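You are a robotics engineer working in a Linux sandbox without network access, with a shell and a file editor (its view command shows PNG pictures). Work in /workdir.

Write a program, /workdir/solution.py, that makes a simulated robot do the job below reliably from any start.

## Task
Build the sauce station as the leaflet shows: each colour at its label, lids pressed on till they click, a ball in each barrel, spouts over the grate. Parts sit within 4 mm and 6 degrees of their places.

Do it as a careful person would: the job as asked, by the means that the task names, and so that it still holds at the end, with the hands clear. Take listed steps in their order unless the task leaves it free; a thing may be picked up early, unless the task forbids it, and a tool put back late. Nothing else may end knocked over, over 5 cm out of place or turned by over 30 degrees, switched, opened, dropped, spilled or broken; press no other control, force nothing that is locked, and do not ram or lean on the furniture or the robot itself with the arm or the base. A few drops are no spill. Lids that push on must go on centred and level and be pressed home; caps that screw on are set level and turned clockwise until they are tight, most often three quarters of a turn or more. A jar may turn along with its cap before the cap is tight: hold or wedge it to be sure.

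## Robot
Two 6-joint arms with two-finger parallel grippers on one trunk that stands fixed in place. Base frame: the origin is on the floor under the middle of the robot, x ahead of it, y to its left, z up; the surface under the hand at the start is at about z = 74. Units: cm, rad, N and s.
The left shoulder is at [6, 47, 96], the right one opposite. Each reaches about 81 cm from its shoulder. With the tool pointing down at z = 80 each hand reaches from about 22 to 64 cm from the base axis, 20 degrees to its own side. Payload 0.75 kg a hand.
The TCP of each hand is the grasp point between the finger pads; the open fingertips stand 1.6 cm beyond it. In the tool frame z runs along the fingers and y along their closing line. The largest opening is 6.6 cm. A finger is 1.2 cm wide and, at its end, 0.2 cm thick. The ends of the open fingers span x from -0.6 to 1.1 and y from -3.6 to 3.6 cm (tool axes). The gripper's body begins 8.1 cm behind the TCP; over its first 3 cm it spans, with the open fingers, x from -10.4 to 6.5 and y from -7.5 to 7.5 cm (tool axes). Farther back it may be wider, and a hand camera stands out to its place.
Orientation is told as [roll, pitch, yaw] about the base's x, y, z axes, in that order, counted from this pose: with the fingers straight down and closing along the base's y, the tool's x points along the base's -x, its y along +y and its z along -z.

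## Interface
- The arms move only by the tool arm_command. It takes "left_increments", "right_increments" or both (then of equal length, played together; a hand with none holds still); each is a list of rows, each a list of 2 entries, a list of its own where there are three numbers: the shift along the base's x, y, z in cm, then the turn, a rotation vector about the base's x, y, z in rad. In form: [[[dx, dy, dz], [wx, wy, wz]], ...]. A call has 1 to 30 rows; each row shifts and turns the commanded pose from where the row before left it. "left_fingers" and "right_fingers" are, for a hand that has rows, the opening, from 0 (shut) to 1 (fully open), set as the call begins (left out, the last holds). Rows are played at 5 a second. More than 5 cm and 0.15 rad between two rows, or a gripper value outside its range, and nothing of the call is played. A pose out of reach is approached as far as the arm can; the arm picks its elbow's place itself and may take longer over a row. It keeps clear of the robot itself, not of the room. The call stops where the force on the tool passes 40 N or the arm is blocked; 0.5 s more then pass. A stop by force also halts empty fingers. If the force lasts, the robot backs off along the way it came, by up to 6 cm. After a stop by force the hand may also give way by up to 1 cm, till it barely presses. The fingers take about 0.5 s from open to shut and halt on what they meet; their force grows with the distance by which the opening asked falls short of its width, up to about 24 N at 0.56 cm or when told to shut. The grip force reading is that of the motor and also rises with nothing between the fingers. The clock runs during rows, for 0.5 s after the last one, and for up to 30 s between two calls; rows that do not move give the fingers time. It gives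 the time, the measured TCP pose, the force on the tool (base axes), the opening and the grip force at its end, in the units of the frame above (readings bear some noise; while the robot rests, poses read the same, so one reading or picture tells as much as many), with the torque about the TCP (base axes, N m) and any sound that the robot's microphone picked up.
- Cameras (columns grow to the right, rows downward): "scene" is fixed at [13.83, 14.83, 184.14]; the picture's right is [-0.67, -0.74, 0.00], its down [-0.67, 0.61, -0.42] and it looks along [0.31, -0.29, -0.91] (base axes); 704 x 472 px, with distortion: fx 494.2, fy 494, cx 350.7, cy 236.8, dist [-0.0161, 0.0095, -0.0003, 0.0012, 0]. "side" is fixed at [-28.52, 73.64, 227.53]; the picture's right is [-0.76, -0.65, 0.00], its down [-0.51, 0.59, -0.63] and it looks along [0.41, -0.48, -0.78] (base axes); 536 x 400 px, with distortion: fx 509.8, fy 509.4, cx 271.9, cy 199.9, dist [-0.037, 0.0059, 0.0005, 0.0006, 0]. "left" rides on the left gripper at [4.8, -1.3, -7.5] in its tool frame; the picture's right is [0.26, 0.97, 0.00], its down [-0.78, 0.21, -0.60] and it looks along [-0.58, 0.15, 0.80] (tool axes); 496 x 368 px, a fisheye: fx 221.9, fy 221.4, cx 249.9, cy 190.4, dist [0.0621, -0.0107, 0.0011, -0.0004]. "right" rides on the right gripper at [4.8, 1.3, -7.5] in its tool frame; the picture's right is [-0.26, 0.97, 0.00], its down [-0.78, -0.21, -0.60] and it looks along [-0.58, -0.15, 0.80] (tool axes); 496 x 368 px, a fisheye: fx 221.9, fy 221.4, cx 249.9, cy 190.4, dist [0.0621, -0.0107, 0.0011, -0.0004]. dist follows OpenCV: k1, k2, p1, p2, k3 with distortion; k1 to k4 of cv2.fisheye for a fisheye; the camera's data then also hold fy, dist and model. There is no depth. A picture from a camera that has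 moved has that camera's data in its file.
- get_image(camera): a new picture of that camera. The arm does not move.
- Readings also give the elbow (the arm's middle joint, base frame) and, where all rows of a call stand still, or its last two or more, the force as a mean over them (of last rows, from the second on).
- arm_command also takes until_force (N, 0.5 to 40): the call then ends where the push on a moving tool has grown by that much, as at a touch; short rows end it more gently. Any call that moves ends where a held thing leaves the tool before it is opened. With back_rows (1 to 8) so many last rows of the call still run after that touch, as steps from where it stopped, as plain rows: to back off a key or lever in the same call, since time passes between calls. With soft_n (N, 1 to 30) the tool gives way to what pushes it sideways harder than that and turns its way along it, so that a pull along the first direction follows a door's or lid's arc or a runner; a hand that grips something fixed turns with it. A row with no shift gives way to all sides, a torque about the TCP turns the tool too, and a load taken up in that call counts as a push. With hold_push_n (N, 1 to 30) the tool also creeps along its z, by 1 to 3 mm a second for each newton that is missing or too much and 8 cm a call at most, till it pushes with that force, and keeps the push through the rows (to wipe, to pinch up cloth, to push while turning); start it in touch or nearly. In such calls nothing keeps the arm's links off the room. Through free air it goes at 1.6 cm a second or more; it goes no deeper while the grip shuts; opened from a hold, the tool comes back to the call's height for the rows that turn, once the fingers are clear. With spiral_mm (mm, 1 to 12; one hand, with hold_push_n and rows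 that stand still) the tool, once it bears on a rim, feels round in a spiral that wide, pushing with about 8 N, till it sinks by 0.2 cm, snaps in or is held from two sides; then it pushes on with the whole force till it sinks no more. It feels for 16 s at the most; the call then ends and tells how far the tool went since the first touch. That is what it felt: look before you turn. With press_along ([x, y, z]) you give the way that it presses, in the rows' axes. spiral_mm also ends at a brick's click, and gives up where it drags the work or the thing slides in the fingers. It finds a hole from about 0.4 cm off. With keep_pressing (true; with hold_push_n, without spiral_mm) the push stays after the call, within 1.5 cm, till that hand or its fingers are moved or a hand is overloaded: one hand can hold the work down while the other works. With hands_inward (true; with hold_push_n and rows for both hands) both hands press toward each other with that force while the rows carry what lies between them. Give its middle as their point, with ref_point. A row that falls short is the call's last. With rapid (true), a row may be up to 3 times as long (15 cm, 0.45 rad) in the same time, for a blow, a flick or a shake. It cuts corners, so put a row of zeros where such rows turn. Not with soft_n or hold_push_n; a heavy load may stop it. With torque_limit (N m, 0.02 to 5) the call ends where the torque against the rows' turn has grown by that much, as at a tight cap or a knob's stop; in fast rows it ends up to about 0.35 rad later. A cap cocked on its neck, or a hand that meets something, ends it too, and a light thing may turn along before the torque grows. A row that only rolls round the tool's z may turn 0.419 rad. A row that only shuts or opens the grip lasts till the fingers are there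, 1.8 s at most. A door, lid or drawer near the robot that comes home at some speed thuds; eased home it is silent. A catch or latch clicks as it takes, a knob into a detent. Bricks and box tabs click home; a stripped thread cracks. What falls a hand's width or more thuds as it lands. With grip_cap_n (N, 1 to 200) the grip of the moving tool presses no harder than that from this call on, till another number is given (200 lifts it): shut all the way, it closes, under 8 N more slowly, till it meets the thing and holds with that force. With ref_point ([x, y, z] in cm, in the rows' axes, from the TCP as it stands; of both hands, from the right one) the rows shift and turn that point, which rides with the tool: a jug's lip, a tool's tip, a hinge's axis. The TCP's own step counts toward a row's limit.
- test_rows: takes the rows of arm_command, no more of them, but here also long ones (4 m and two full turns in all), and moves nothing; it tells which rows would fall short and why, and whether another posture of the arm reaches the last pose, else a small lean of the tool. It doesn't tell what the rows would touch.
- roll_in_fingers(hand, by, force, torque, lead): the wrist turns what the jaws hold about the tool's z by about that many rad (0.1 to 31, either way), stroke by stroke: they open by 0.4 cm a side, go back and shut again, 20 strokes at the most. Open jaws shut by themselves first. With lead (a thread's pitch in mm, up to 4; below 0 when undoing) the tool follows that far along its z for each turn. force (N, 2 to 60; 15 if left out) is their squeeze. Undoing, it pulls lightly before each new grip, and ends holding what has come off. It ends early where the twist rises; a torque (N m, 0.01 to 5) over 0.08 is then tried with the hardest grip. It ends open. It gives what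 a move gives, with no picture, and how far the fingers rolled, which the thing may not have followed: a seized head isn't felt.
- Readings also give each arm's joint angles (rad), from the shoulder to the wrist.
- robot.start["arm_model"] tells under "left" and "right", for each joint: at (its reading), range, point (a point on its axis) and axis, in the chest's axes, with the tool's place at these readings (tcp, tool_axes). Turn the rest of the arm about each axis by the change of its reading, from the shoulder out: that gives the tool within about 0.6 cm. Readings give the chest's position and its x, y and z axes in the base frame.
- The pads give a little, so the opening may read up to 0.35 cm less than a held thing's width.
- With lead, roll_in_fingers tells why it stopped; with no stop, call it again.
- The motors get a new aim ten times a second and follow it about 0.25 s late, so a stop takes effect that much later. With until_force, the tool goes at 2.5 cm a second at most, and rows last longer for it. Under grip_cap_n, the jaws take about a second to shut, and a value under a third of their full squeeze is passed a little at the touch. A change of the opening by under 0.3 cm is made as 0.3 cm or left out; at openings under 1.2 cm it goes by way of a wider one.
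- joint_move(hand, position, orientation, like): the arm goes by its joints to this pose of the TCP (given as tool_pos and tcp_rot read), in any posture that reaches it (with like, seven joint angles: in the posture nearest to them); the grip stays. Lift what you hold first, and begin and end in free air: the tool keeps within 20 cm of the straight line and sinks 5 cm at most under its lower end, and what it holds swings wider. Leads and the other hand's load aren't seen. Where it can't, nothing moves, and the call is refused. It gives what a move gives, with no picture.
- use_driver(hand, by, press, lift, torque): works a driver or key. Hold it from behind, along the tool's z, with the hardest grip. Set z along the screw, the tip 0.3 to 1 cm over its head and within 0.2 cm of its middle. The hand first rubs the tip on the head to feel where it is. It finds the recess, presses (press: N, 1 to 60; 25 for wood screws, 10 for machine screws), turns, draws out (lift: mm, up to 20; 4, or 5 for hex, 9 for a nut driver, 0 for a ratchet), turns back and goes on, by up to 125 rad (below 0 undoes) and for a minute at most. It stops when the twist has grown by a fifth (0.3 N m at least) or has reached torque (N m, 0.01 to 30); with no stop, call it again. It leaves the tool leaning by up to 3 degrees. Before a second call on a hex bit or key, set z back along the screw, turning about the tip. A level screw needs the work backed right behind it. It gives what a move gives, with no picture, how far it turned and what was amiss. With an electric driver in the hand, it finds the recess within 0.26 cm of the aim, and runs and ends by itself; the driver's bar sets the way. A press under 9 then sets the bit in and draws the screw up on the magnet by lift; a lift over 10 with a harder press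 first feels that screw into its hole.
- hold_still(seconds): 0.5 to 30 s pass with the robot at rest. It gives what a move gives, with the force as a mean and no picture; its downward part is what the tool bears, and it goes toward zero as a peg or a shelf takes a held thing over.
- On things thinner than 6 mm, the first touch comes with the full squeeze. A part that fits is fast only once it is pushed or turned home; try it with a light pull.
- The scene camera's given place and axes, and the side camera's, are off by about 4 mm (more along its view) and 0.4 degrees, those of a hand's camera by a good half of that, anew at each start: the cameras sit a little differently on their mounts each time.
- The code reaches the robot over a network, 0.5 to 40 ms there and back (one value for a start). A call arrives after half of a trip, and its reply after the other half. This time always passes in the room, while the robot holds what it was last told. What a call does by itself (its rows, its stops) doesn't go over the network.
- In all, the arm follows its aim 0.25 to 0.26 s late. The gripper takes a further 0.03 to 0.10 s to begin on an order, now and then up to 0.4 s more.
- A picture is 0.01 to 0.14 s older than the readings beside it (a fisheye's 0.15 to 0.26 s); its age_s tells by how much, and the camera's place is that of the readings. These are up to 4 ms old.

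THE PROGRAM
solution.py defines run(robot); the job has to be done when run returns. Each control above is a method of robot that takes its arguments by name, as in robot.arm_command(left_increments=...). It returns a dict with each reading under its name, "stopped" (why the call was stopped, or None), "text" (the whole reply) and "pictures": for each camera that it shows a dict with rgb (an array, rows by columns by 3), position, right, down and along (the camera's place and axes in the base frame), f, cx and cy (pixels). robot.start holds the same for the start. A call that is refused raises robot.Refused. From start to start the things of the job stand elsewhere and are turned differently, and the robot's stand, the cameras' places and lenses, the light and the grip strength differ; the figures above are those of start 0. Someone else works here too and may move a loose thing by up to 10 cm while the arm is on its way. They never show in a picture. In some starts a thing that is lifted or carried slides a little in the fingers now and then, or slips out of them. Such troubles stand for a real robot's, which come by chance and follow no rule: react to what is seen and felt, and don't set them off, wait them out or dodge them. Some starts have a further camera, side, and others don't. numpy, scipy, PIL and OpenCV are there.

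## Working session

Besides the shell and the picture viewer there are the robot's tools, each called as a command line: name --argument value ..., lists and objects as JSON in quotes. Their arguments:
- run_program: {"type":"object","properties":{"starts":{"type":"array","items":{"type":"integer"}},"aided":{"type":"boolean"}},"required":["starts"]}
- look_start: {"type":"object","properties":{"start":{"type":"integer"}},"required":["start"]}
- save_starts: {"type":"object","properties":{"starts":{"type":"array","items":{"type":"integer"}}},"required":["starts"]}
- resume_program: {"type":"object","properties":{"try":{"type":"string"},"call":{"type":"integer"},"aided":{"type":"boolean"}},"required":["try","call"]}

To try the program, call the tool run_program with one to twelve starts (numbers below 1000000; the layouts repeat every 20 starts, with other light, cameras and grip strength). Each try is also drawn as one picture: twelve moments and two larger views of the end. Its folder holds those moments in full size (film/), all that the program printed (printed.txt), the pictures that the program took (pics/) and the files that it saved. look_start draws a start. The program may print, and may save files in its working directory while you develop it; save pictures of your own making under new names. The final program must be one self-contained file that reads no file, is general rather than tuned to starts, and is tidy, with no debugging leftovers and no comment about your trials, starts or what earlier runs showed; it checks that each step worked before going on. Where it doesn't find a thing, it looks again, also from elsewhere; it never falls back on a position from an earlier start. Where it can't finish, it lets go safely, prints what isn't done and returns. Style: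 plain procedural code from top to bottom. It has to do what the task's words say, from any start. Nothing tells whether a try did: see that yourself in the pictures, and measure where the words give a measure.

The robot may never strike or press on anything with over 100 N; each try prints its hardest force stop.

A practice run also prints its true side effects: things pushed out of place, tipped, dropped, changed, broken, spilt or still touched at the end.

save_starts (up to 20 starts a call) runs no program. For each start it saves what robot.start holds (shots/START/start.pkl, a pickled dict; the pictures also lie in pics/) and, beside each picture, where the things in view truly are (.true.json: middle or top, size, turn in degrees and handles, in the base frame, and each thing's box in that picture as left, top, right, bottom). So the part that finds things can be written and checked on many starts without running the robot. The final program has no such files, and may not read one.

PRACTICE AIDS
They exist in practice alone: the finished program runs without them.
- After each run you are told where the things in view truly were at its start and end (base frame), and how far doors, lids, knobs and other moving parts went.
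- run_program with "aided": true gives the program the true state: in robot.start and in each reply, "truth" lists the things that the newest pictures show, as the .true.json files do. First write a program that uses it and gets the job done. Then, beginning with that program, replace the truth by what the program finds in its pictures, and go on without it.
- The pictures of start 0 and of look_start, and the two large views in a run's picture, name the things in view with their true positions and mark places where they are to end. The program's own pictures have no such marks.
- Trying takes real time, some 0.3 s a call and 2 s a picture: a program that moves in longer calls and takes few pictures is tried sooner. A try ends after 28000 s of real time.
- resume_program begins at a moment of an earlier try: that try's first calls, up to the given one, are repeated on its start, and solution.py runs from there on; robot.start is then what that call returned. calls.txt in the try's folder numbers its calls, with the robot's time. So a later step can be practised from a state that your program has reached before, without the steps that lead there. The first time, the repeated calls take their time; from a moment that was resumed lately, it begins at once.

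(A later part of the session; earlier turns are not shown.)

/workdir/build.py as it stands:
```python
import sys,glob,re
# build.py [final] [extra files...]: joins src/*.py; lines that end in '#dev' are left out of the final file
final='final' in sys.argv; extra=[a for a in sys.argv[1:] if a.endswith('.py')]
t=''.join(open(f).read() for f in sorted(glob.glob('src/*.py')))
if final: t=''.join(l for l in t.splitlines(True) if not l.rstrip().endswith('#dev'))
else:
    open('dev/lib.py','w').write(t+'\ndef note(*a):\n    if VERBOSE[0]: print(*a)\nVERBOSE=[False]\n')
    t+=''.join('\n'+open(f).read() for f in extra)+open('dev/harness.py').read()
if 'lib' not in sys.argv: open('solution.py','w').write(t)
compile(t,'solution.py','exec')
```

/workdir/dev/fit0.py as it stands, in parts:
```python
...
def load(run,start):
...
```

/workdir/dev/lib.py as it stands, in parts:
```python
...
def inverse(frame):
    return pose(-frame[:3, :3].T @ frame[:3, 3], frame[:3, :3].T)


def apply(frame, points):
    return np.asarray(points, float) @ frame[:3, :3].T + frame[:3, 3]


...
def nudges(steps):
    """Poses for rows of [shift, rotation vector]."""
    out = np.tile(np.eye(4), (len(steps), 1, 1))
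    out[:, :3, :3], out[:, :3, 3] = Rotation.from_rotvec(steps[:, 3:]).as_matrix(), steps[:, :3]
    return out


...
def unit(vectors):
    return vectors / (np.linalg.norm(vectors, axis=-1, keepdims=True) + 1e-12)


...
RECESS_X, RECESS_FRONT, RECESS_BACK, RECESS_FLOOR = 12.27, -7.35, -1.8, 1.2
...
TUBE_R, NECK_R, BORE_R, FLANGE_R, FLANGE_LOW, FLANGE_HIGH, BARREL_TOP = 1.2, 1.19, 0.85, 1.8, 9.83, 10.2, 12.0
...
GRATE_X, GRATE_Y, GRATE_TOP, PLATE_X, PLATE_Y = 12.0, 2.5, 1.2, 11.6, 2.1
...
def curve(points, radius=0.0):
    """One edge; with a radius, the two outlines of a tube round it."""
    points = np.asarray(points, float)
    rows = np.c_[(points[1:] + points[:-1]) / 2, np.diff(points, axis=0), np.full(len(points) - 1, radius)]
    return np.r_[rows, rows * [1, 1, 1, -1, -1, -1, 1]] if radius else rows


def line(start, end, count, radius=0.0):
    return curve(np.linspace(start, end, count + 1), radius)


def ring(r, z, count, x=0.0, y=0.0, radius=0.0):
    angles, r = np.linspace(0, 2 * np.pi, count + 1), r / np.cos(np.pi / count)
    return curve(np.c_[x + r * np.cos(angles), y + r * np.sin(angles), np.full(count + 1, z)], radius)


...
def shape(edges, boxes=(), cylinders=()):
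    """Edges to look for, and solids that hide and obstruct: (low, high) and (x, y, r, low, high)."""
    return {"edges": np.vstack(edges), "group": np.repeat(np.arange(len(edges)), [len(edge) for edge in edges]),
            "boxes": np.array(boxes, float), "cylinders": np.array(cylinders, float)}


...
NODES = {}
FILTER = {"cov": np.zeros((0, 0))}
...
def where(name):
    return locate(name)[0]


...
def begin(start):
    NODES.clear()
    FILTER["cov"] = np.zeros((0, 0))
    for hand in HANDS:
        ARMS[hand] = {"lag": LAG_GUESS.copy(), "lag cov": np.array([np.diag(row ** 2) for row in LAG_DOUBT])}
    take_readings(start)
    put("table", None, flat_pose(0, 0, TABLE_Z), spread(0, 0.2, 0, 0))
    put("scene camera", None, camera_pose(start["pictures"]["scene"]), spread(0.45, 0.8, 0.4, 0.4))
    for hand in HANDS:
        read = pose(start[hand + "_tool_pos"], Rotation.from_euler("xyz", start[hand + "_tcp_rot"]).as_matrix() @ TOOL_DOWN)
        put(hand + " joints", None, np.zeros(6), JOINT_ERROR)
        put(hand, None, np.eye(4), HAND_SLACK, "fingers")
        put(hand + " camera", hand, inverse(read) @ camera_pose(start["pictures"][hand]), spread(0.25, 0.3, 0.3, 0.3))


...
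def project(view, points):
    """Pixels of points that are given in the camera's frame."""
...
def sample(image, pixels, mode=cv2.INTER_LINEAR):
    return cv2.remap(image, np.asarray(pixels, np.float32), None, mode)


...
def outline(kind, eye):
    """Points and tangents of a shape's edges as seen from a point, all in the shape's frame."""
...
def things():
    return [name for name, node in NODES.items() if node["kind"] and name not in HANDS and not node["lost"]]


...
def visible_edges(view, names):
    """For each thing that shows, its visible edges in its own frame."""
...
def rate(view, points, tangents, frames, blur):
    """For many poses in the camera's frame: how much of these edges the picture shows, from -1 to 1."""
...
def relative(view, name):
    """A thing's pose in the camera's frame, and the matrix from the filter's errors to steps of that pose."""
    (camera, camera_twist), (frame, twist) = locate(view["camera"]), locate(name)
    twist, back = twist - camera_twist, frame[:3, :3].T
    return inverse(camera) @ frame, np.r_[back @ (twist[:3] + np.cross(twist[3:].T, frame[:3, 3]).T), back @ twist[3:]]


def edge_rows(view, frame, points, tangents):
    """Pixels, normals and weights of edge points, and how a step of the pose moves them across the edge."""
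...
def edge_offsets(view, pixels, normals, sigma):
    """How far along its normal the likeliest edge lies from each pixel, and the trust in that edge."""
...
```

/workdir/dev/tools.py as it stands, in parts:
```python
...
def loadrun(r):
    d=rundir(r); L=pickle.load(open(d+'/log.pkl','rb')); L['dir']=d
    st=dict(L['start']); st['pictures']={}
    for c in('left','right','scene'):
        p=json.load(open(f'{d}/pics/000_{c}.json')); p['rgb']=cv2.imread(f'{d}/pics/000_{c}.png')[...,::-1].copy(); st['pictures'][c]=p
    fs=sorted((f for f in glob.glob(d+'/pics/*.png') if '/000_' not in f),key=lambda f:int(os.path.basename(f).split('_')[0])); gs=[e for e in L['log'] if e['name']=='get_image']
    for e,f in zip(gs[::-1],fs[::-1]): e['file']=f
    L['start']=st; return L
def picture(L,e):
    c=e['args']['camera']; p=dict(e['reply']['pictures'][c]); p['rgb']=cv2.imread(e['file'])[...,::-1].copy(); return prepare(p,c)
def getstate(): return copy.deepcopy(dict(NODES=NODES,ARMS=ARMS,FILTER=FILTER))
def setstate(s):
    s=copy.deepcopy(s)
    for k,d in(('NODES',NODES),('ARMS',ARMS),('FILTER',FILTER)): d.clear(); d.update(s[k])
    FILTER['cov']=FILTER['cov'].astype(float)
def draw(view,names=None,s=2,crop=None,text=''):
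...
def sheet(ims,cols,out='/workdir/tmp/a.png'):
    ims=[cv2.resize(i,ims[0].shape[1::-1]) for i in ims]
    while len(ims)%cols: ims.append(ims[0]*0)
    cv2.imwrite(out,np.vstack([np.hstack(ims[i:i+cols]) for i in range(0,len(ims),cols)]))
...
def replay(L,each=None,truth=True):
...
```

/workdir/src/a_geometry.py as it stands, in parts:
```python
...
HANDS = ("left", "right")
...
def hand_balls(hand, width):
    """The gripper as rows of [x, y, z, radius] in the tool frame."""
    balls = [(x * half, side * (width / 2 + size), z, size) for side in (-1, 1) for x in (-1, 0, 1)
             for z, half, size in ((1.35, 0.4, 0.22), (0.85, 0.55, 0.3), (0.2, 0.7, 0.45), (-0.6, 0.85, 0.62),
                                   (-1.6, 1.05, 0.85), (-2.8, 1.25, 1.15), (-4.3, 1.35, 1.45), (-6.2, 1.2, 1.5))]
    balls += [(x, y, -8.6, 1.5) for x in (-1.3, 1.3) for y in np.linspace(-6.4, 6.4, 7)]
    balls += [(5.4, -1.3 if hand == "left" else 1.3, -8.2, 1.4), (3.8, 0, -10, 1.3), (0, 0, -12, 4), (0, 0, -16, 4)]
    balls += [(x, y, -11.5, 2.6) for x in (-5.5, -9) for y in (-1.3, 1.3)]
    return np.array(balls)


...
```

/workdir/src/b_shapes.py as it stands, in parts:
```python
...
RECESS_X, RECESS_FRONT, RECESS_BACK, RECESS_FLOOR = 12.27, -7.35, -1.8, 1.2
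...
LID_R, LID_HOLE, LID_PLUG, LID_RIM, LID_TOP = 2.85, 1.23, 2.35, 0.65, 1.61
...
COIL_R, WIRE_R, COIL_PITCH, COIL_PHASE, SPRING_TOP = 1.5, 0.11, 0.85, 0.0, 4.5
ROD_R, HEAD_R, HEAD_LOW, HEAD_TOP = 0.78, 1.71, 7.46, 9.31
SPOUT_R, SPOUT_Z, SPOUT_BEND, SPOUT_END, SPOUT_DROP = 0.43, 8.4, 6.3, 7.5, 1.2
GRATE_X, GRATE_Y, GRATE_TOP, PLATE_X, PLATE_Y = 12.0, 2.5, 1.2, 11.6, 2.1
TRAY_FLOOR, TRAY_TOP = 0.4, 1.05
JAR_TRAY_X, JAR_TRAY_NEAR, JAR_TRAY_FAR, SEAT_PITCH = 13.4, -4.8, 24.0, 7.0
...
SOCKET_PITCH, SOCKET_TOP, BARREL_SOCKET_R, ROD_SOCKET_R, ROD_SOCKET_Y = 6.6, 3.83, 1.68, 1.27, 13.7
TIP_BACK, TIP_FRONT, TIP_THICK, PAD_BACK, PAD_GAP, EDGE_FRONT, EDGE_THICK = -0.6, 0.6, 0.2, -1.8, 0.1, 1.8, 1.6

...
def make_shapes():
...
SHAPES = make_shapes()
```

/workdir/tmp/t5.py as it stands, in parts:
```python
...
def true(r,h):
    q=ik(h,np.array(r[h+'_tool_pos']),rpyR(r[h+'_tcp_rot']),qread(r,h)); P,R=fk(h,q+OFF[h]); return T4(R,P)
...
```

View /workdir/tmp/a.png

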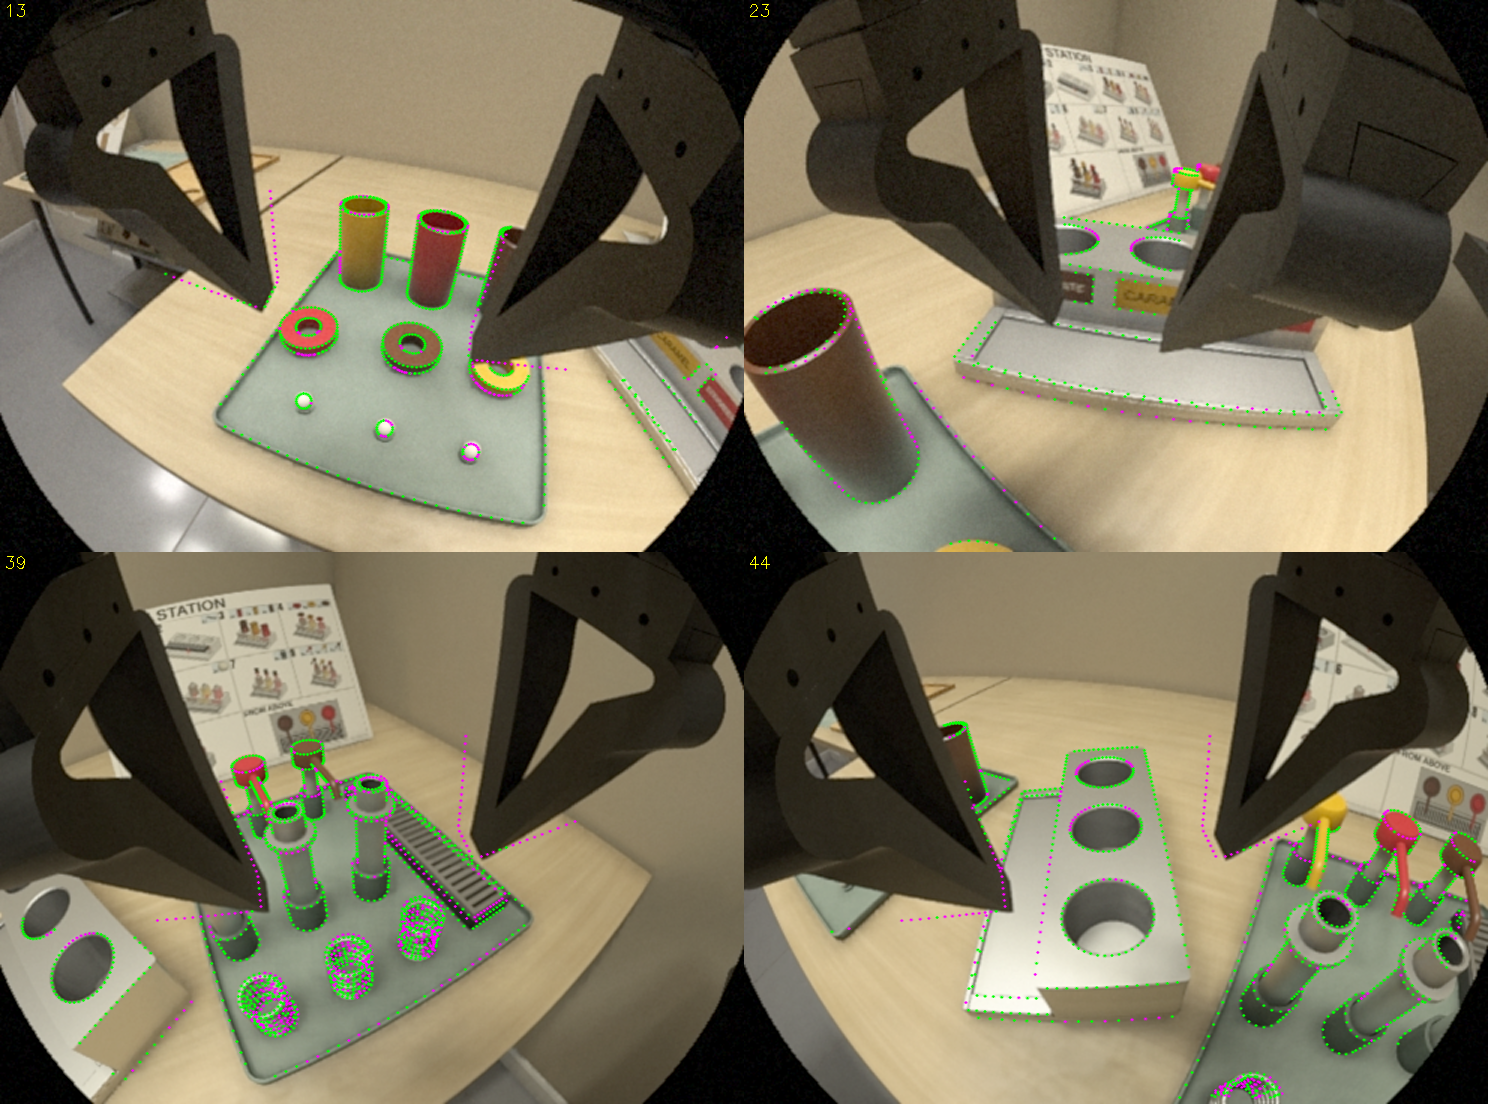

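```bash
cd /workdir; cat > tmp/t7.py <<'E'
from tools import *
from scipy.optimize import least_squares
data=[]
for d in sorted(glob.glob('runs/00[78]_start*')):
    L=loadrun(d); begin(L['start'])
    for e in L['log']:
        if e['name']=='get_image' and e['args']['camera']!='scene':
            h=e['args']['camera']; v=picture(L,e); data.append(dict(key=(d,h),v={k:v[k] for k in('image','noise','dist','model','f','fy','cx','cy','rgb')},M=NODES[h+' camera']['pose'].copy(),w=e['state']['ARMS'][h]['width']))
keys=sorted({d['key'] for d in data}); print(len(data),sorted({round(d['w'],1) for d in data}))
def model(p,w):
    E=[]
    for s in(-1,1):
        f=lambda x,y,z:(x,s*(w/2+y),z)
        E+=[line(f(p[0],p[7],1.6),f(p[1],p[7],1.6),6),line(f(p[0],p[7],1.6),f(p[2],p[3],-1.5),14),line(f(p[1],p[7]+p[4],1.6),f(p[5],p[6],-1.5),14)]
    return np.vstack(E)
p=np.array([-.5,.6,-.7,.1,.2,1.2,1.7,0]); off={k:np.zeros(6) for k in keys}
for sg in(7,6,5,4,3,2,2,1.3,1,.7,.7,.7):
    n=len(p)+6*len(keys); H=np.zeros((n,n)); b=np.zeros(n); fs=[]
    for d in data:
        if d['w']<2 and sg>1.5: continue
        fr=inverse(d['M']@nudges(off[d['key']][None])[0]); E=model(p,d['w']); px,nr,w,rows=edge_rows(d['v'],fr,E[:,:3],E[:,3:6])
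        o,wo=edge_offsets(d['v'],px,nr,sg); J=[]
        for i in range(len(p)): q=p.copy(); q[i]+=1e-3; J.append(((project(d['v'],apply(fr,model(q,d['w'])[:,:3]))-px)*nr).sum(1)*1e3)
        for i in range(6): J.append(((project(d['v'],apply(inverse(nudges(np.eye(6)[i:i+1]*1e-4)[0])@fr,E[:,:3]))-px)*nr).sum(1)*1e4)
        J=np.array(J).T; W=wo**2/(1+(o/(1.5*sg))**2)**2/(.25+sg*sg)/10; k=len(p)+6*keys.index(d['key']); ix=np.r_[:len(p),k:k+6]
        H[np.ix_(ix,ix)]+=J.T@(W[:,None]*J); b[ix]+=J.T@(W*o); fs.append(((abs(o)<.7)&(wo>.1)))
    H[:8,:8]+=np.eye(8)*1
    for i,k in enumerate(keys): s=slice(8+6*i,14+6*i); P=np.diag(1/np.array([.2,.2,.2,.004,.004,.004])**2); H[s,s]+=P; b[s]-=P@off[k]
    x=np.linalg.solve(H,b); p+=x[:8]
    for i,k in enumerate(keys): off[k]+=x[8+6*i:14+6*i]
    print(sg,p,np.mean(fs))
print(np.mean(fs,0).round(1)); print(np.sqrt(np.diag(np.linalg.inv(H))[:8])); O=np.array([off[k] for k in keys]); print(O.mean(0),O.std(0)); print(O[:,:3].T)
ims=[]
for d in data[0:40:3][:12]:
    fr=inverse(d['M']@nudges(off[d['key']][None])[0]); im=cv2.resize((255*(d['v']['rgb'][...,::-1]/255.)**.6).astype(np.uint8),None,fx=2,fy=2)
    for u in project(d['v'],apply(fr,model(p,d['w'])[:,:3])): cv2.circle(im,tuple(np.round(u*2+.5).astype(int)),1,(0,255,0),-1)
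    ims.append(im[::-1,::-1][200:520,220:780])
sheet(ims[:9],3)
E
./py tmp/t7.py
```

```text
100 [1.3, 3.3, 6.6]
7 [-0.27  0.76 -0.99  0.23  0.34  1.28  1.76 -0.01] 0.12279411764705882
6 [-0.14  0.81 -1.25  0.32  0.3   1.37  1.69 -0.02] 0.31011029411764707
5 [-0.1   0.82 -1.33  0.35  0.29  1.38  1.72 -0.02] 0.51875
4 [-0.09  0.82 -1.31  0.34  0.31  1.41  1.67 -0.02] 0.5856617647058824
3 [-0.09  0.82 -1.27  0.32  0.31  1.45  1.58 -0.02] 0.6711397058823529
2 [-0.1   0.83 -1.24  0.3   0.29  1.46  1.57 -0.02] 0.7737132352941176
2 [-0.1   0.83 -1.23  0.3   0.29  1.46  1.57 -0.02] 0.8566176470588235
1.3 [-0.12  0.83 -1.26  0.32  0.25  1.46  1.57 -0.01] 0.8494117647058823
1 [-0.12  0.83 -1.26  0.32  0.24  1.46  1.57 -0.  ] 0.8801470588235294
0.7 [-0.13  0.83 -1.26  0.32  0.23  1.45  1.57 -0.  ] 0.8866176470588235
0.7 [-0.13  0.83 -1.26  0.32  0.23  1.45  1.57  0.  ] 0.8897058823529411
0.7 [-0.13  0.83 -1.26  0.32  0.23  1.46  1.57  0.  ] 0.8902941176470588
[0.9 0.9 0.9 0.9 0.9 0.8 1.  0.9 0.9 1.  0.9 0.9 0.9 0.9 0.9 0.9 0.8 0.8 0.9 0.8 0.9 0.9 0.9 0.9 1.  0.9 0.9 0.9 0.9 0.9 0.9 0.9 0.9 0.9 1.  0.9 0.9 0.9 0.9 0.9 0.9 0.9 0.9 0.9 0.9 0.9 0.9 0.9 1.  0.9 0.9 0.8 0.8 0.8
 0.9 0.9 0.9 0.9 0.9 0.9 0.9 0.9 0.9 0.9 0.9 0.9 0.8 0.9]
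[0.05 0.05 0.06 0.01 0.06 0.05 0.05 0.01]
[ 0.01  0.04 -0.04 -0.    0.    0.  ] [0.14 0.12 0.21 0.   0.   0.  ]
[[-0.02  0.18 -0.24 -0.18  0.15  0.11  0.23  0.11 -0.03  0.1   0.14 -0.06  0.08 -0.12  0.13 -0.23  0.14 -0.05 -0.15 -0.02]
 [ 0.09  0.03  0.22 -0.07  0.    0.02  0.09  0.1   0.01 -0.03  0.32  0.19 -0.17 -0.13  0.06 -0.14  0.1   0.01 -0.06  0.19]
 [-0.08  0.21  0.45 -0.29  0.08  0.34 -0.15 -0.43 -0.13 -0.27 -0.03  0.07 -0.07  0.01 -0.07 -0.17 -0.21  0.03 -0.23  0.1 ]]
```

View /workdir/tmp/a.png

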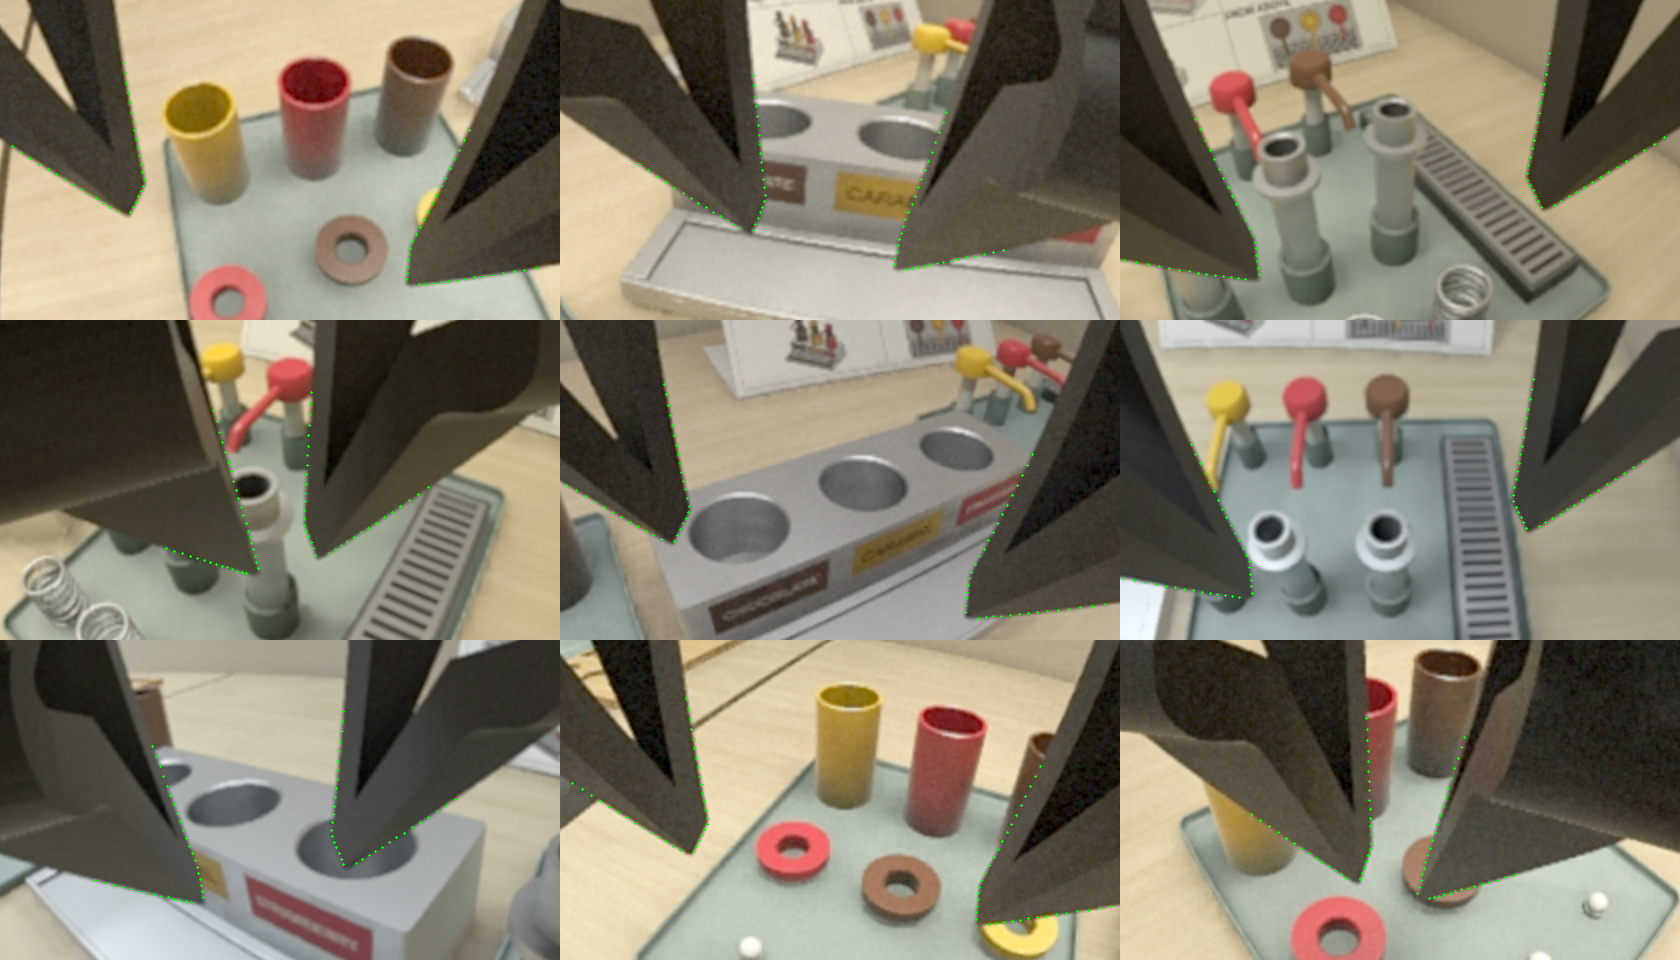

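```bash
cd /workdir; python - <<'E'
s=open('src/b_shapes.py').read()
s=s.replace("= -0.6, 0.6, 0.2, -1.8, 0.1, 1.8, 1.6","= -0.13, 0.83, 0.23, -1.26, 0.32, 1.46, 1.57")
s=s.replace("0.43, 8.4, 6.3, 7.5, 1.2","0.43, 8.4, 7.0, 8.0, 1.3")
open('src/b_shapes.py','w').write(s)
s=open('src/a_geometry.py').read()
a=s.index("    balls = [(x * half"); b=s.index("    balls += [(x, y, -8.6")
s=s[:a]+"""    balls = [(middle + x * half, side * (width / 2 + y), z, size) for side in (-1, 1) for x in (-1, 0, 1)
             for z, middle, half, y, size in ((1.4, 0.33, 0.33, 0.17, 0.2), (0.95, 0.3, 0.4, 0.28, 0.28), (0.35, 0.25, 0.45, 0.45, 0.4),
                                              (-0.45, 0.2, 0.55, 0.7, 0.55), (-1.5, 0.1, 0.7, 0.95, 0.75), (-2.8, 0, 1.0, 1.4, 1.1),
                                              (-4.3, 0, 1.2, 1.9, 1.5), (-6.2, 0, 1.2, 2.0, 1.6))]
"""+s[b:]
open('src/a_geometry.py','w').write(s)
E
python build.py lib
cat > dev/dims.py <<'E'
from tools import *
import re
def allnames():
    out=[]
    for l in open('/workdir/src/b_shapes.py'):
        m=re.match(r'^([A-Z_, ]+) = [-0-9]',l)
        if m: out+=m.group(1).split(', ')
    return out
def write():
    t=open('/workdir/src/b_shapes.py').read().splitlines(True)
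    for i,l in enumerate(t):
        m=re.match(r'^([A-Z_, ]+) = [-0-9]',l)
        if m: t[i]=m.group(1)+' = '+', '.join(str(round(float(getattr(lib,n)),2)) for n in m.group(1).split(', '))+'\n'
    open('/workdir/src/b_shapes.py','w').write(''.join(t))
class Dims:
    def __init__(s,free):
        s.free=free; s.reset()
    def reset(s):
        n=len(s.free); s.H=np.zeros((n,n)); s.b=np.zeros(n); s.var={}; s.stat={}; SHAPES.update(lib.make_shapes())
        for j,nm in enumerate(s.free):
            setattr(lib,nm,getattr(lib,nm)+1e-3); S=lib.make_shapes(); setattr(lib,nm,getattr(lib,nm)-1e-3)
            for k in S:
                if abs(S[k]['edges']-SHAPES[k]['edges']).max()>1e-9: s.var.setdefault(k,[]).append((j,S[k]))
    def add(s,v,sg=1.0,minfound=.45,kinds=None):
        names=[n for n,(f,a) in v['report'].items() if f>minfound and n not in HANDS and (kinds is None or NODES[n]['kind'] in kinds)]
        if not names: return
        N=len(FILTER['cov']); n=len(s.free); H=np.zeros((N+n,N+n)); b=np.zeros(N+n)
        for nm,(P,T,G) in visible_edges(v,names).items():
            k=NODES[nm]['kind']; fr,link=relative(v,nm); eye=inverse(fr)[:3,3]; px,nr,w,rows=edge_rows(v,fr,P,T); o,wo=edge_offsets(v,px,nr,sg)
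            A=outline(k,eye)[0]; idx=((A[None]-P[:,None])**2).sum(2).argmin(1); J=np.zeros((len(P),n)); base=SHAPES[k]
            for j,S in s.var.get(k,[]):
                SHAPES[k]=S; J[:,j]=((outline(k,eye)[0]-A)[idx]*rows[:,:3]).sum(1)*1e3
            SHAPES[k]=base; J=np.c_[rows@link,J]; W=w*wo/(1+(o/(1.5*sg))**2)**2/(.25+sg*sg)/3; H+=J.T@(W[:,None]*J); b+=J.T@(W*o)
            for g in np.unique(G): m=G==g; s.stat.setdefault((k,g),[]).append((w[m].sum(),(w*(wo>.1)*(abs(o)<1.1))[m].sum()))
        C=FILTER['cov']*4; K=np.linalg.solve(np.eye(N)+C@H[:N,:N],C); s.H+=H[N:,N:]-H[N:,:N]@K@H[:N,N:]; s.b+=b[N:]-H[N:,:N]@K@b[:N]
    def solve(s,gain=1.5):
        x=np.linalg.solve(s.H+np.eye(len(s.b))*30,s.b)*gain
        for nm,d in zip(s.free,x): setattr(lib,nm,getattr(lib,nm)+d)
        print(' '.join(f'{n}={getattr(lib,n):.2f}({d:+.2f})' for n,d in zip(s.free,x) if abs(d)>.012)); s.last=s.stat; s.reset()
    def show(s):
        for k in SHAPES:
            r=[(g,np.sum(v,0)) for (kk,g),v in sorted(s.last.items()) if kk==k]
            if r: print(k,' '.join(f'{g}:{a[1]/a[0]:.2f}' for g,a in r))
E
cat > tmp/t8.py <<'E'
from dims import *
fixed='HOLE_FLOOR RECESS_FLOOR TRAY_FLOOR SEAT_PITCH TIP_BACK TIP_FRONT TIP_THICK PAD_BACK PAD_GAP EDGE_FRONT EDGE_THICK COIL_PITCH COIL_PHASE COIL_R WIRE_R SPRING_TOP SOCKET_PITCH LID_PLUG'.split()
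D=Dims([n for n in allnames() if n not in fixed]); Ls=[loadrun(d) for d in sorted(glob.glob('runs/00[78]_start*'))]
for it,sg in enumerate((2.5,2,1.5,1.2,1,1)):
    for L in Ls[it%2::2]: replay(L,lambda v,e: v['camera']!='scene camera' and D.add(v,sg,.35))
    D.solve()
D.show(); write()
E
time ./py tmp/t8.py; sed -n 5,26p src/b_shapes.py
```

```text
BLOCK_TOP=6.54(-0.06) HOLE_PITCH=8.64(+0.04) HOLE_Y=3.11(+0.02) HOLE_R=2.83(-0.11) APRON_X=13.39(-0.06) APRON_FRONT=-7.57(+0.03) APRON_TOP=1.49(-0.11) RECESS_X=12.22(-0.05) RECESS_FRONT=-7.48(-0.13) RECESS_BACK=-1.83(-0.03) LABEL_X=3.46(-0.02) LABEL_LOW=3.55(+0.07) LABEL_HIGH=6.11(+0.09) JAR_R=2.60(-0.02) JAR_TOP=9.97(-0.03) LID_HOLE=1.29(+0.06) LID_RIM=0.59(-0.06) LID_TOP=1.58(-0.03) FLANGE_LOW=9.97(+0.14) FLANGE_HIGH=10.17(-0.03) BARREL_TOP=11.95(-0.05) BALL_R=0.67(+0.04) ROD_R=0.75(-0.03) HEAD_R=1.65(-0.06) HEAD_LOW=7.34(-0.12) HEAD_TOP=9.37(+0.06) SPOUT_R=0.41(-0.02) SPOUT_Z=8.38(-0.02) SPOUT_BEND=6.90(-0.10) SPOUT_END=7.96(-0.04) SPOUT_DROP=1.33(+0.03) GRATE_X=12.01(+0.01) GRATE_Y=2.42(-0.08) GRATE_TOP=1.34(+0.14) PLATE_Y=2.17(+0.07) JAR_TRAY_X=13.33(-0.07) JAR_TRAY_NEAR=-4.86(-0.06) JAR_TRAY_FAR=24.17(+0.17) PUMP_TRAY_LEFT=-9.41(+0.09) PUMP_TRAY_RIGHT=17.23(+0.13) PUMP_TRAY_NEAR=-11.87(-0.07) PUMP_TRAY_FAR=17.71(+0.21) SOCKET_TOP=3.84(+0.01) ROD_SOCKET_R=1.23(-0.04) ROD_SOCKET_Y=13.79(+0.09)
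BLOCK_X=13.47(-0.02) BLOCK_FRONT=-1.07(+0.05) BLOCK_BACK=7.63(+0.03) BLOCK_TOP=6.53(-0.01) HOLE_PITCH=8.59(-0.05) HOLE_R=2.80(-0.03) APRON_X=13.41(+0.01) APRON_FRONT=-7.59(-0.02) APRON_TOP=1.54(+0.04) RECESS_FRONT=-7.61(-0.13) RECESS_BACK=-1.78(+0.04) LABEL_LOW=3.53(-0.02) LABEL_HIGH=6.07(-0.04) JAR_R=2.58(-0.02) JAR_BORE=2.35(-0.03) JAR_TOP=9.95(-0.02) LID_HOLE=1.26(-0.03) FLANGE_LOW=10.07(+0.10) FLANGE_HIGH=10.20(+0.03) BALL_R=0.65(-0.02) ROD_R=0.76(+0.01) HEAD_LOW=7.38(+0.04) SPOUT_BEND=6.75(-0.14) SPOUT_END=7.89(-0.07) SPOUT_DROP=1.39(+0.05) GRATE_Y=2.37(-0.05) GRATE_TOP=1.47(+0.12) PLATE_X=11.58(-0.01) PLATE_Y=2.19(+0.02) TRAY_TOP=1.07(+0.03) JAR_TRAY_NEAR=-4.87(-0.01) JAR_TRAY_FAR=24.13(-0.03) PUMP_TRAY_LEFT=-9.38(+0.03) PUMP_TRAY_NEAR=-11.89(-0.02) PUMP_TRAY_FAR=17.84(+0.13) BARREL_SOCKET_R=1.67(-0.01) ROD_SOCKET_R=1.26(+0.03) ROD_SOCKET_Y=13.78(-0.02)
HOLE_PITCH=8.62(+0.02) HOLE_Y=3.13(+0.02) HOLE_R=2.83(+0.03) APRON_X=13.38(-0.02) APRON_TOP=1.57(+0.03) RECESS_X=12.20(-0.02) RECESS_FRONT=-7.57(+0.04) RECESS_BACK=-1.82(-0.03) LABEL_X=3.47(+0.01) LABEL_LOW=3.52(-0.01) JAR_BORE=2.38(+0.03) LID_HOLE=1.28(+0.02) LID_RIM=0.61(+0.02) LID_TOP=1.55(-0.01) FLANGE_LOW=10.17(+0.11) FLANGE_HIGH=10.15(-0.04) BARREL_TOP=11.91(-0.03) HEAD_R=1.67(+0.02) HEAD_LOW=7.40(+0.01) HEAD_TOP=9.39(+0.02) SPOUT_BEND=6.69(-0.06) SPOUT_END=7.87(-0.02) SPOUT_DROP=1.40(+0.02) GRATE_X=12.01(-0.02) GRATE_Y=2.34(-0.03) GRATE_TOP=1.52(+0.05) PLATE_X=11.49(-0.09) PLATE_Y=2.28(+0.09) TRAY_TOP=1.05(-0.02) JAR_TRAY_X=13.32(-0.02) JAR_TRAY_FAR=24.12(-0.02) PUMP_TRAY_RIGHT=17.26(+0.03) PUMP_TRAY_NEAR=-11.88(+0.01) PUMP_TRAY_FAR=17.96(+0.12) SOCKET_TOP=3.88(+0.03) BARREL_SOCKET_R=1.70(+0.03) ROD_SOCKET_Y=13.82(+0.04)
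BLOCK_FRONT=-1.06(+0.01) HOLE_PITCH=8.59(-0.02) HOLE_R=2.80(-0.03) APRON_X=13.40(+0.02) APRON_TOP=1.54(-0.02) RECESS_X=12.23(+0.02) RECESS_BACK=-1.77(+0.05) LABEL_X=3.45(-0.02) LABEL_LOW=3.53(+0.02) LABEL_HIGH=6.06(-0.01) JAR_BORE=2.35(-0.03) JAR_TOP=9.93(-0.02) LID_HOLE=1.26(-0.01) FLANGE_HIGH=10.18(+0.03) SPOUT_BEND=6.57(-0.12) SPOUT_END=7.82(-0.05) SPOUT_DROP=1.44(+0.04) GRATE_TOP=1.59(+0.07) PLATE_X=11.48(-0.01) PLATE_Y=2.34(+0.06) TRAY_TOP=1.08(+0.03) JAR_TRAY_FAR=24.09(-0.03) PUMP_TRAY_FAR=17.88(-0.07) SOCKET_TOP=3.85(-0.03) BARREL_SOCKET_R=1.67(-0.02)
HOLE_PITCH=8.61(+0.02) HOLE_R=2.82(+0.02) APRON_X=13.38(-0.02) APRON_FRONT=-7.57(+0.02) APRON_TOP=1.57(+0.03) RECESS_X=12.20(-0.02) RECESS_BACK=-1.80(-0.03) LABEL_X=3.46(+0.02) LABEL_LOW=3.51(-0.02) JAR_R=2.60(+0.02) JAR_BORE=2.37(+0.02) SPOUT_BEND=6.53(-0.04) GRATE_X=11.99(-0.01) GRATE_TOP=1.58(-0.01) PLATE_Y=2.36(+0.02) JAR_TRAY_FAR=24.06(-0.02) PUMP_TRAY_NEAR=-11.86(+0.01) PUMP_TRAY_FAR=17.95(+0.06) SOCKET_TOP=3.86(+0.02) BARREL_SOCKET_R=1.70(+0.02)
HOLE_PITCH=8.59(-0.02) HOLE_R=2.80(-0.02) APRON_X=13.40(+0.01) APRON_TOP=1.54(-0.03) RECESS_X=12.22(+0.02) RECESS_BACK=-1.76(+0.04) LABEL_X=3.45(-0.02) LABEL_LOW=3.53(+0.02) JAR_BORE=2.35(-0.02) JAR_TOP=9.91(-0.02) HEAD_LOW=7.43(+0.02) SPOUT_BEND=6.46(-0.08) SPOUT_END=7.80(-0.03) SPOUT_DROP=1.46(+0.02) GRATE_TOP=1.60(+0.03) TRAY_TOP=1.09(+0.01) JAR_TRAY_FAR=24.04(-0.02) PUMP_TRAY_NEAR=-11.88(-0.01) PUMP_TRAY_FAR=17.88(-0.07) SOCKET_TOP=3.85(-0.01) BARREL_SOCKET_R=1.67(-0.02)
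station 0:0.81 1:0.95 2:0.94 3:0.92 4:0.90 5:0.88 6:0.88 7:0.98 8:0.99 9:0.89 10:0.84 11:0.67 12:0.98 13:0.15 14:0.94 15:0.52 16:0.99 17:0.43 18:0.97 19:0.90 20:0.97 21:1.00 22:0.99 23:0.63 24:0.97 25:0.98 26:1.00 27:0.97 28:1.00 29:0.91
jar tray 0:0.98 1:0.80 2:0.97 3:0.95
pump tray 0:0.96 1:0.92 2:0.95 3:0.93 4:0.82 5:0.99 6:0.92 7:0.52 8:0.94 9:0.87 10:0.76 11:0.97 12:0.96 13:0.65 14:0.95 15:0.89 16:0.72 17:0.95 18:0.90 19:0.63 20:0.89 21:0.77
grate 0:0.93 1:0.73 2:0.87 3:0.70 4:1.00 5:0.99 6:0.84 8:0.93 9:0.79 10:0.75 11:0.62
jar 0:0.69 1:0.82 2:0.90 3:0.84
lid 0:0.97 1:0.95 2:0.80 3:0.60
barrel 0:0.81 1:0.95 2:0.92 3:0.91 4:0.51 5:0.74 6:0.80
ball 0:0.93
spring 0:0.53 1:0.82 2:0.61
plunger 0:0.76 1:0.86 3:0.86 4:0.68 5:0.78 6:0.70
# Each part has its origin at its foot and z along its axis; the station's front is its -y.
BLOCK_X, BLOCK_FRONT, BLOCK_BACK, BLOCK_TOP = 13.46, -1.05, 7.64, 6.54
HOLE_PITCH, HOLE_Y, HOLE_R, HOLE_FLOOR = 8.59, 3.13, 2.8, 0.4
APRON_X, APRON_FRONT, APRON_TOP = 13.4, -7.58, 1.54
RECESS_X, RECESS_FRONT, RECESS_BACK, RECESS_FLOOR = 12.22, -7.57, -1.76, 1.2
LABEL_X, LABEL_LOW, LABEL_HIGH = 3.45, 3.53, 6.06
JAR_R, JAR_BORE, JAR_TOP = 2.6, 2.35, 9.91
LID_R, LID_HOLE, LID_PLUG, LID_RIM, LID_TOP = 2.85, 1.26, 2.35, 0.62, 1.55
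TUBE_R, NECK_R, BORE_R, FLANGE_R, FLANGE_LOW, FLANGE_HIGH, BARREL_TOP = 1.19, 1.21, 0.83, 1.8, 10.18, 10.18, 11.92
BALL_R = 0.65
COIL_R, WIRE_R, COIL_PITCH, COIL_PHASE, SPRING_TOP = 1.5, 0.11, 0.85, 0.0, 4.5
ROD_R, HEAD_R, HEAD_LOW, HEAD_TOP = 0.76, 1.66, 7.43, 9.41
SPOUT_R, SPOUT_Z, SPOUT_BEND, SPOUT_END, SPOUT_DROP = 0.43, 8.39, 6.46, 7.8, 1.46
GRATE_X, GRATE_Y, GRATE_TOP, PLATE_X, PLATE_Y = 11.99, 2.34, 1.6, 11.47, 2.35
TRAY_FLOOR, TRAY_TOP = 0.4, 1.09
JAR_TRAY_X, JAR_TRAY_NEAR, JAR_TRAY_FAR, SEAT_PITCH = 13.32, -4.89, 24.04, 7.0
PUMP_TRAY_LEFT, PUMP_TRAY_RIGHT, PUMP_TRAY_NEAR, PUMP_TRAY_FAR = -9.38, 17.25, -11.88, 17.88
SOCKET_PITCH, SOCKET_TOP, BARREL_SOCKET_R, ROD_SOCKET_R, ROD_SOCKET_Y = 6.6, 3.85, 1.67, 1.26, 13.82
TIP_BACK, TIP_FRONT, TIP_THICK, PAD_BACK, PAD_GAP, EDGE_FRONT, EDGE_THICK = -0.13, 0.83, 0.23, -1.26, 0.32, 1.46, 1.57


def curve(points, radius=0.0):
real	1m29.833s
user	2m54.513s
sys	0m0.698s
```

```bash
cd /workdir; cat >> dev/tools.py <<'E'
def loadold(run,s):
    O=pickle.load(open(f'/workdir/runs/{run}_start{s}/log.pkl','rb')); T=json.load(open(f'/workdir/shots/{s}/pics/000_scene.true.json'))['things']; log=[]
    fs=sorted((f for f in glob.glob(f'/workdir/runs/{run}_start{s}/pics/*.png') if '/000_' not in f),key=lambda f:int(os.path.basename(f).split('_')[0]))
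    for i,(tag,c,r,rd) in enumerate(O):
        log+=[dict(name='arm_command',reply=rd),dict(name='get_image',call=int(os.path.basename(fs[i])[:3]),args=dict(camera=c),file=fs[i],reply=dict(truth=T,pictures={c:{k:v for k,v in r['pictures'][c].items() if k!='rgb'}}))]
    return dict(log=log,start=pickle.load(open(f'/workdir/shots/{s}/start.pkl','rb')))
def setdim(**k):
    for n,v in k.items(): setattr(lib,n,v)
    SHAPES.update(lib.make_shapes())
E
cat > tmp/t9.py <<'E'
from dims import *
setdim(RECESS_FRONT=-7.3,FLANGE_LOW=9.9,FLANGE_HIGH=10.2,PLATE_Y=2.1,PLATE_X=11.65,GRATE_Y=2.45); write()
V=[]
def each(v,e):
    if v['camera']=='right camera':
        for n,ed in visible_edges(v,['spring 0','spring 1','spring 2']).items():
            fr=relative(v,n)[0]
            if np.linalg.norm(fr[:3,3])<17 and len(ed[0])>250: V.append((v,fr))
    ims[e['call']]=(v,getstate())
ims={}
replay(loadold('004',0),each); ims={}
replay(loadold('004',1),each); print(len(V))
res=[]
for pitch in(-1.1,-1,-.9,-.8,-.7,.7,.75,.8,.85,.9,.95,1,1.05,1.1):
  for R in(1.4,1.45,1.5):
    for ph in np.arange(0,6.28,.4):
        h=np.linspace(.6,3.9,80); a=ph+2*np.pi*(h-2.25)/pitch; SHAPES['t']=shape([curve(np.c_[R*np.cos(a),R*np.sin(a),h],.11)])
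        res.append((np.mean([rate(v,*outline('t',inverse(fr)[:3,3]),fr[None],.8)[0] for v,fr in V]),pitch,R,ph))
print(np.array(sorted(res)[::-1][:6]))
out=[]
for c,n in((24,'spring 1'),(36,'spring 2'),(12,'plunger 1'),(36,'grate'),(48,'station'),(12,'barrel 1')):
    v,s=ims[c]; setstate(s); out.append(draw(v,s=4,crop=(apply(where(n),{'plunger 1':(0,-3,7),'grate':(-10,0,1),'station':(10,-3,3),'barrel 1':(0,0,11)}.get(n,(0,0,2.2))),280)))
sheet(out,3)
E
python build.py lib; ./py tmp/t9.py
```

```text
6
[[0.35 0.8  1.5  4.  ]
 [0.35 1.1  1.45 0.  ]
 [0.35 1.1  1.4  0.  ]
 [0.34 0.8  1.5  3.6 ]
 [0.34 1.05 1.45 0.  ]
 [0.34 0.85 1.5  3.6 ]]
```

View /workdir/tmp/a.png

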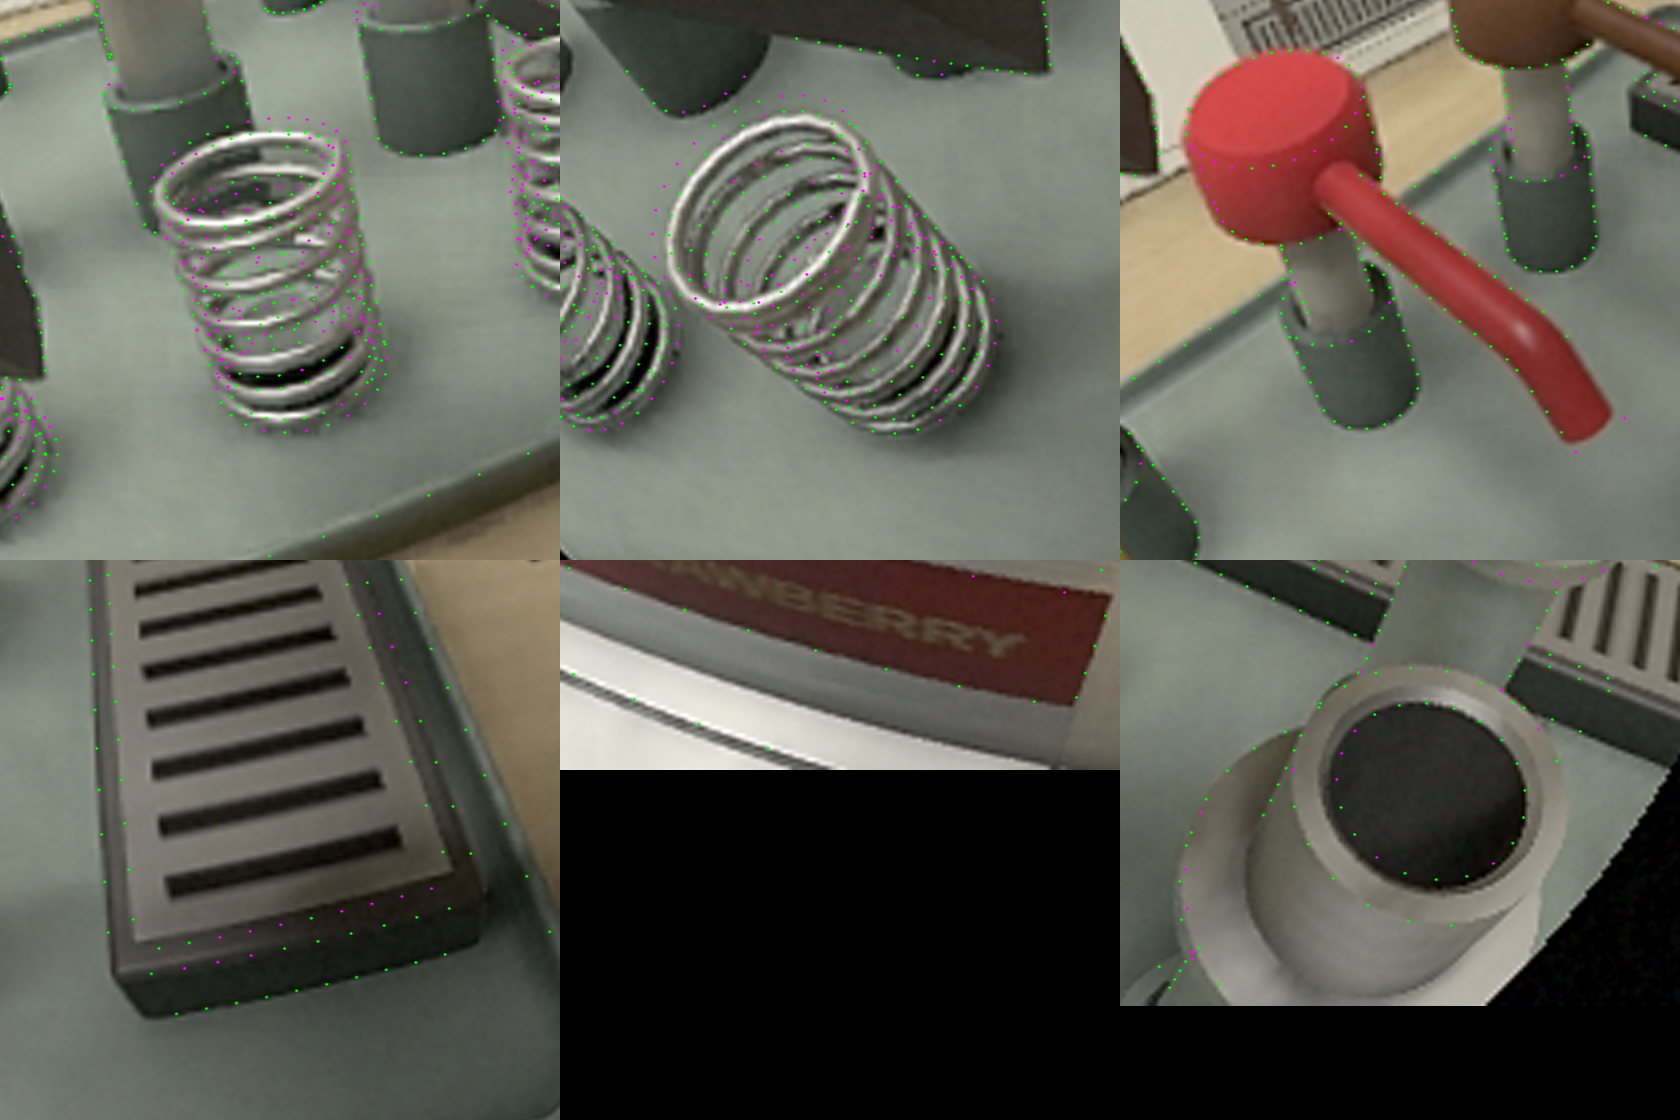

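```bash
cd /workdir; cat > tmp/t10.py <<'E'
from dims import *
V=[]
def each(v,e):
    if v['camera']=='right camera':
        for n,ed in visible_edges(v,['spring 0','spring 1','spring 2']).items():
            fr=relative(v,n)[0]
            if np.linalg.norm(fr[:3,3])<24 and len(ed[0])>250: V.append((v,fr))
of=lib.observe
import tools
tools.observe=lambda v:of(v,[n for n in things() if 'spring' not in n])
for s in(0,1): replay(loadold('004',s),each)
print(len(V)); res=[]
for R in np.arange(1.3,1.55,.03):
  for z in np.arange(4,4.5,.04):
    for w in(.08,.1,.12):
        SHAPES['t']=shape([ring(R,z,30,radius=w)]); res.append((np.mean([rate(v,*outline('t',inverse(fr)[:3,3]),fr[None],.8)[0] for v,fr in V]),R,z,w))
res=sorted(res)[::-1]; print(np.array(res[:4])); R=res[0][1]
a,z=np.meshgrid(np.linspace(0,2*np.pi,400),np.linspace(4.8,-.2,300)); P=np.stack([R*np.cos(a),R*np.sin(a),z],-1); S=0;W=0; ims=[]
for v,fr in V:
    im=sample(v['image'],project(v,apply(fr,P))).mean(2); eye=inverse(fr)[:3,3]; w=np.maximum((unit(eye-P)*P*[1,1,0]).sum(2)/R-.1,0)**2/np.linalg.norm(eye)**3
    im=im-cv2.GaussianBlur(im,(0,0),14); S=S+w*im; W=W+w; ims.append((np.linalg.norm(eye),np.clip(128+im*4*(w>0),0,255).astype(np.uint8)))
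ims=[np.clip(128+S/(W+1e-12)*6,0,255).astype(np.uint8)]+[i for d,i in sorted(ims,key=lambda t:t[0])[:5]]
sheet(ims,3)
E
./py tmp/t10.py
```

```text
8
[[0.42 1.42 4.2  0.08]
 [0.42 1.45 4.2  0.08]
 [0.41 1.51 4.24 0.08]
 [0.41 1.39 4.2  0.08]]
```

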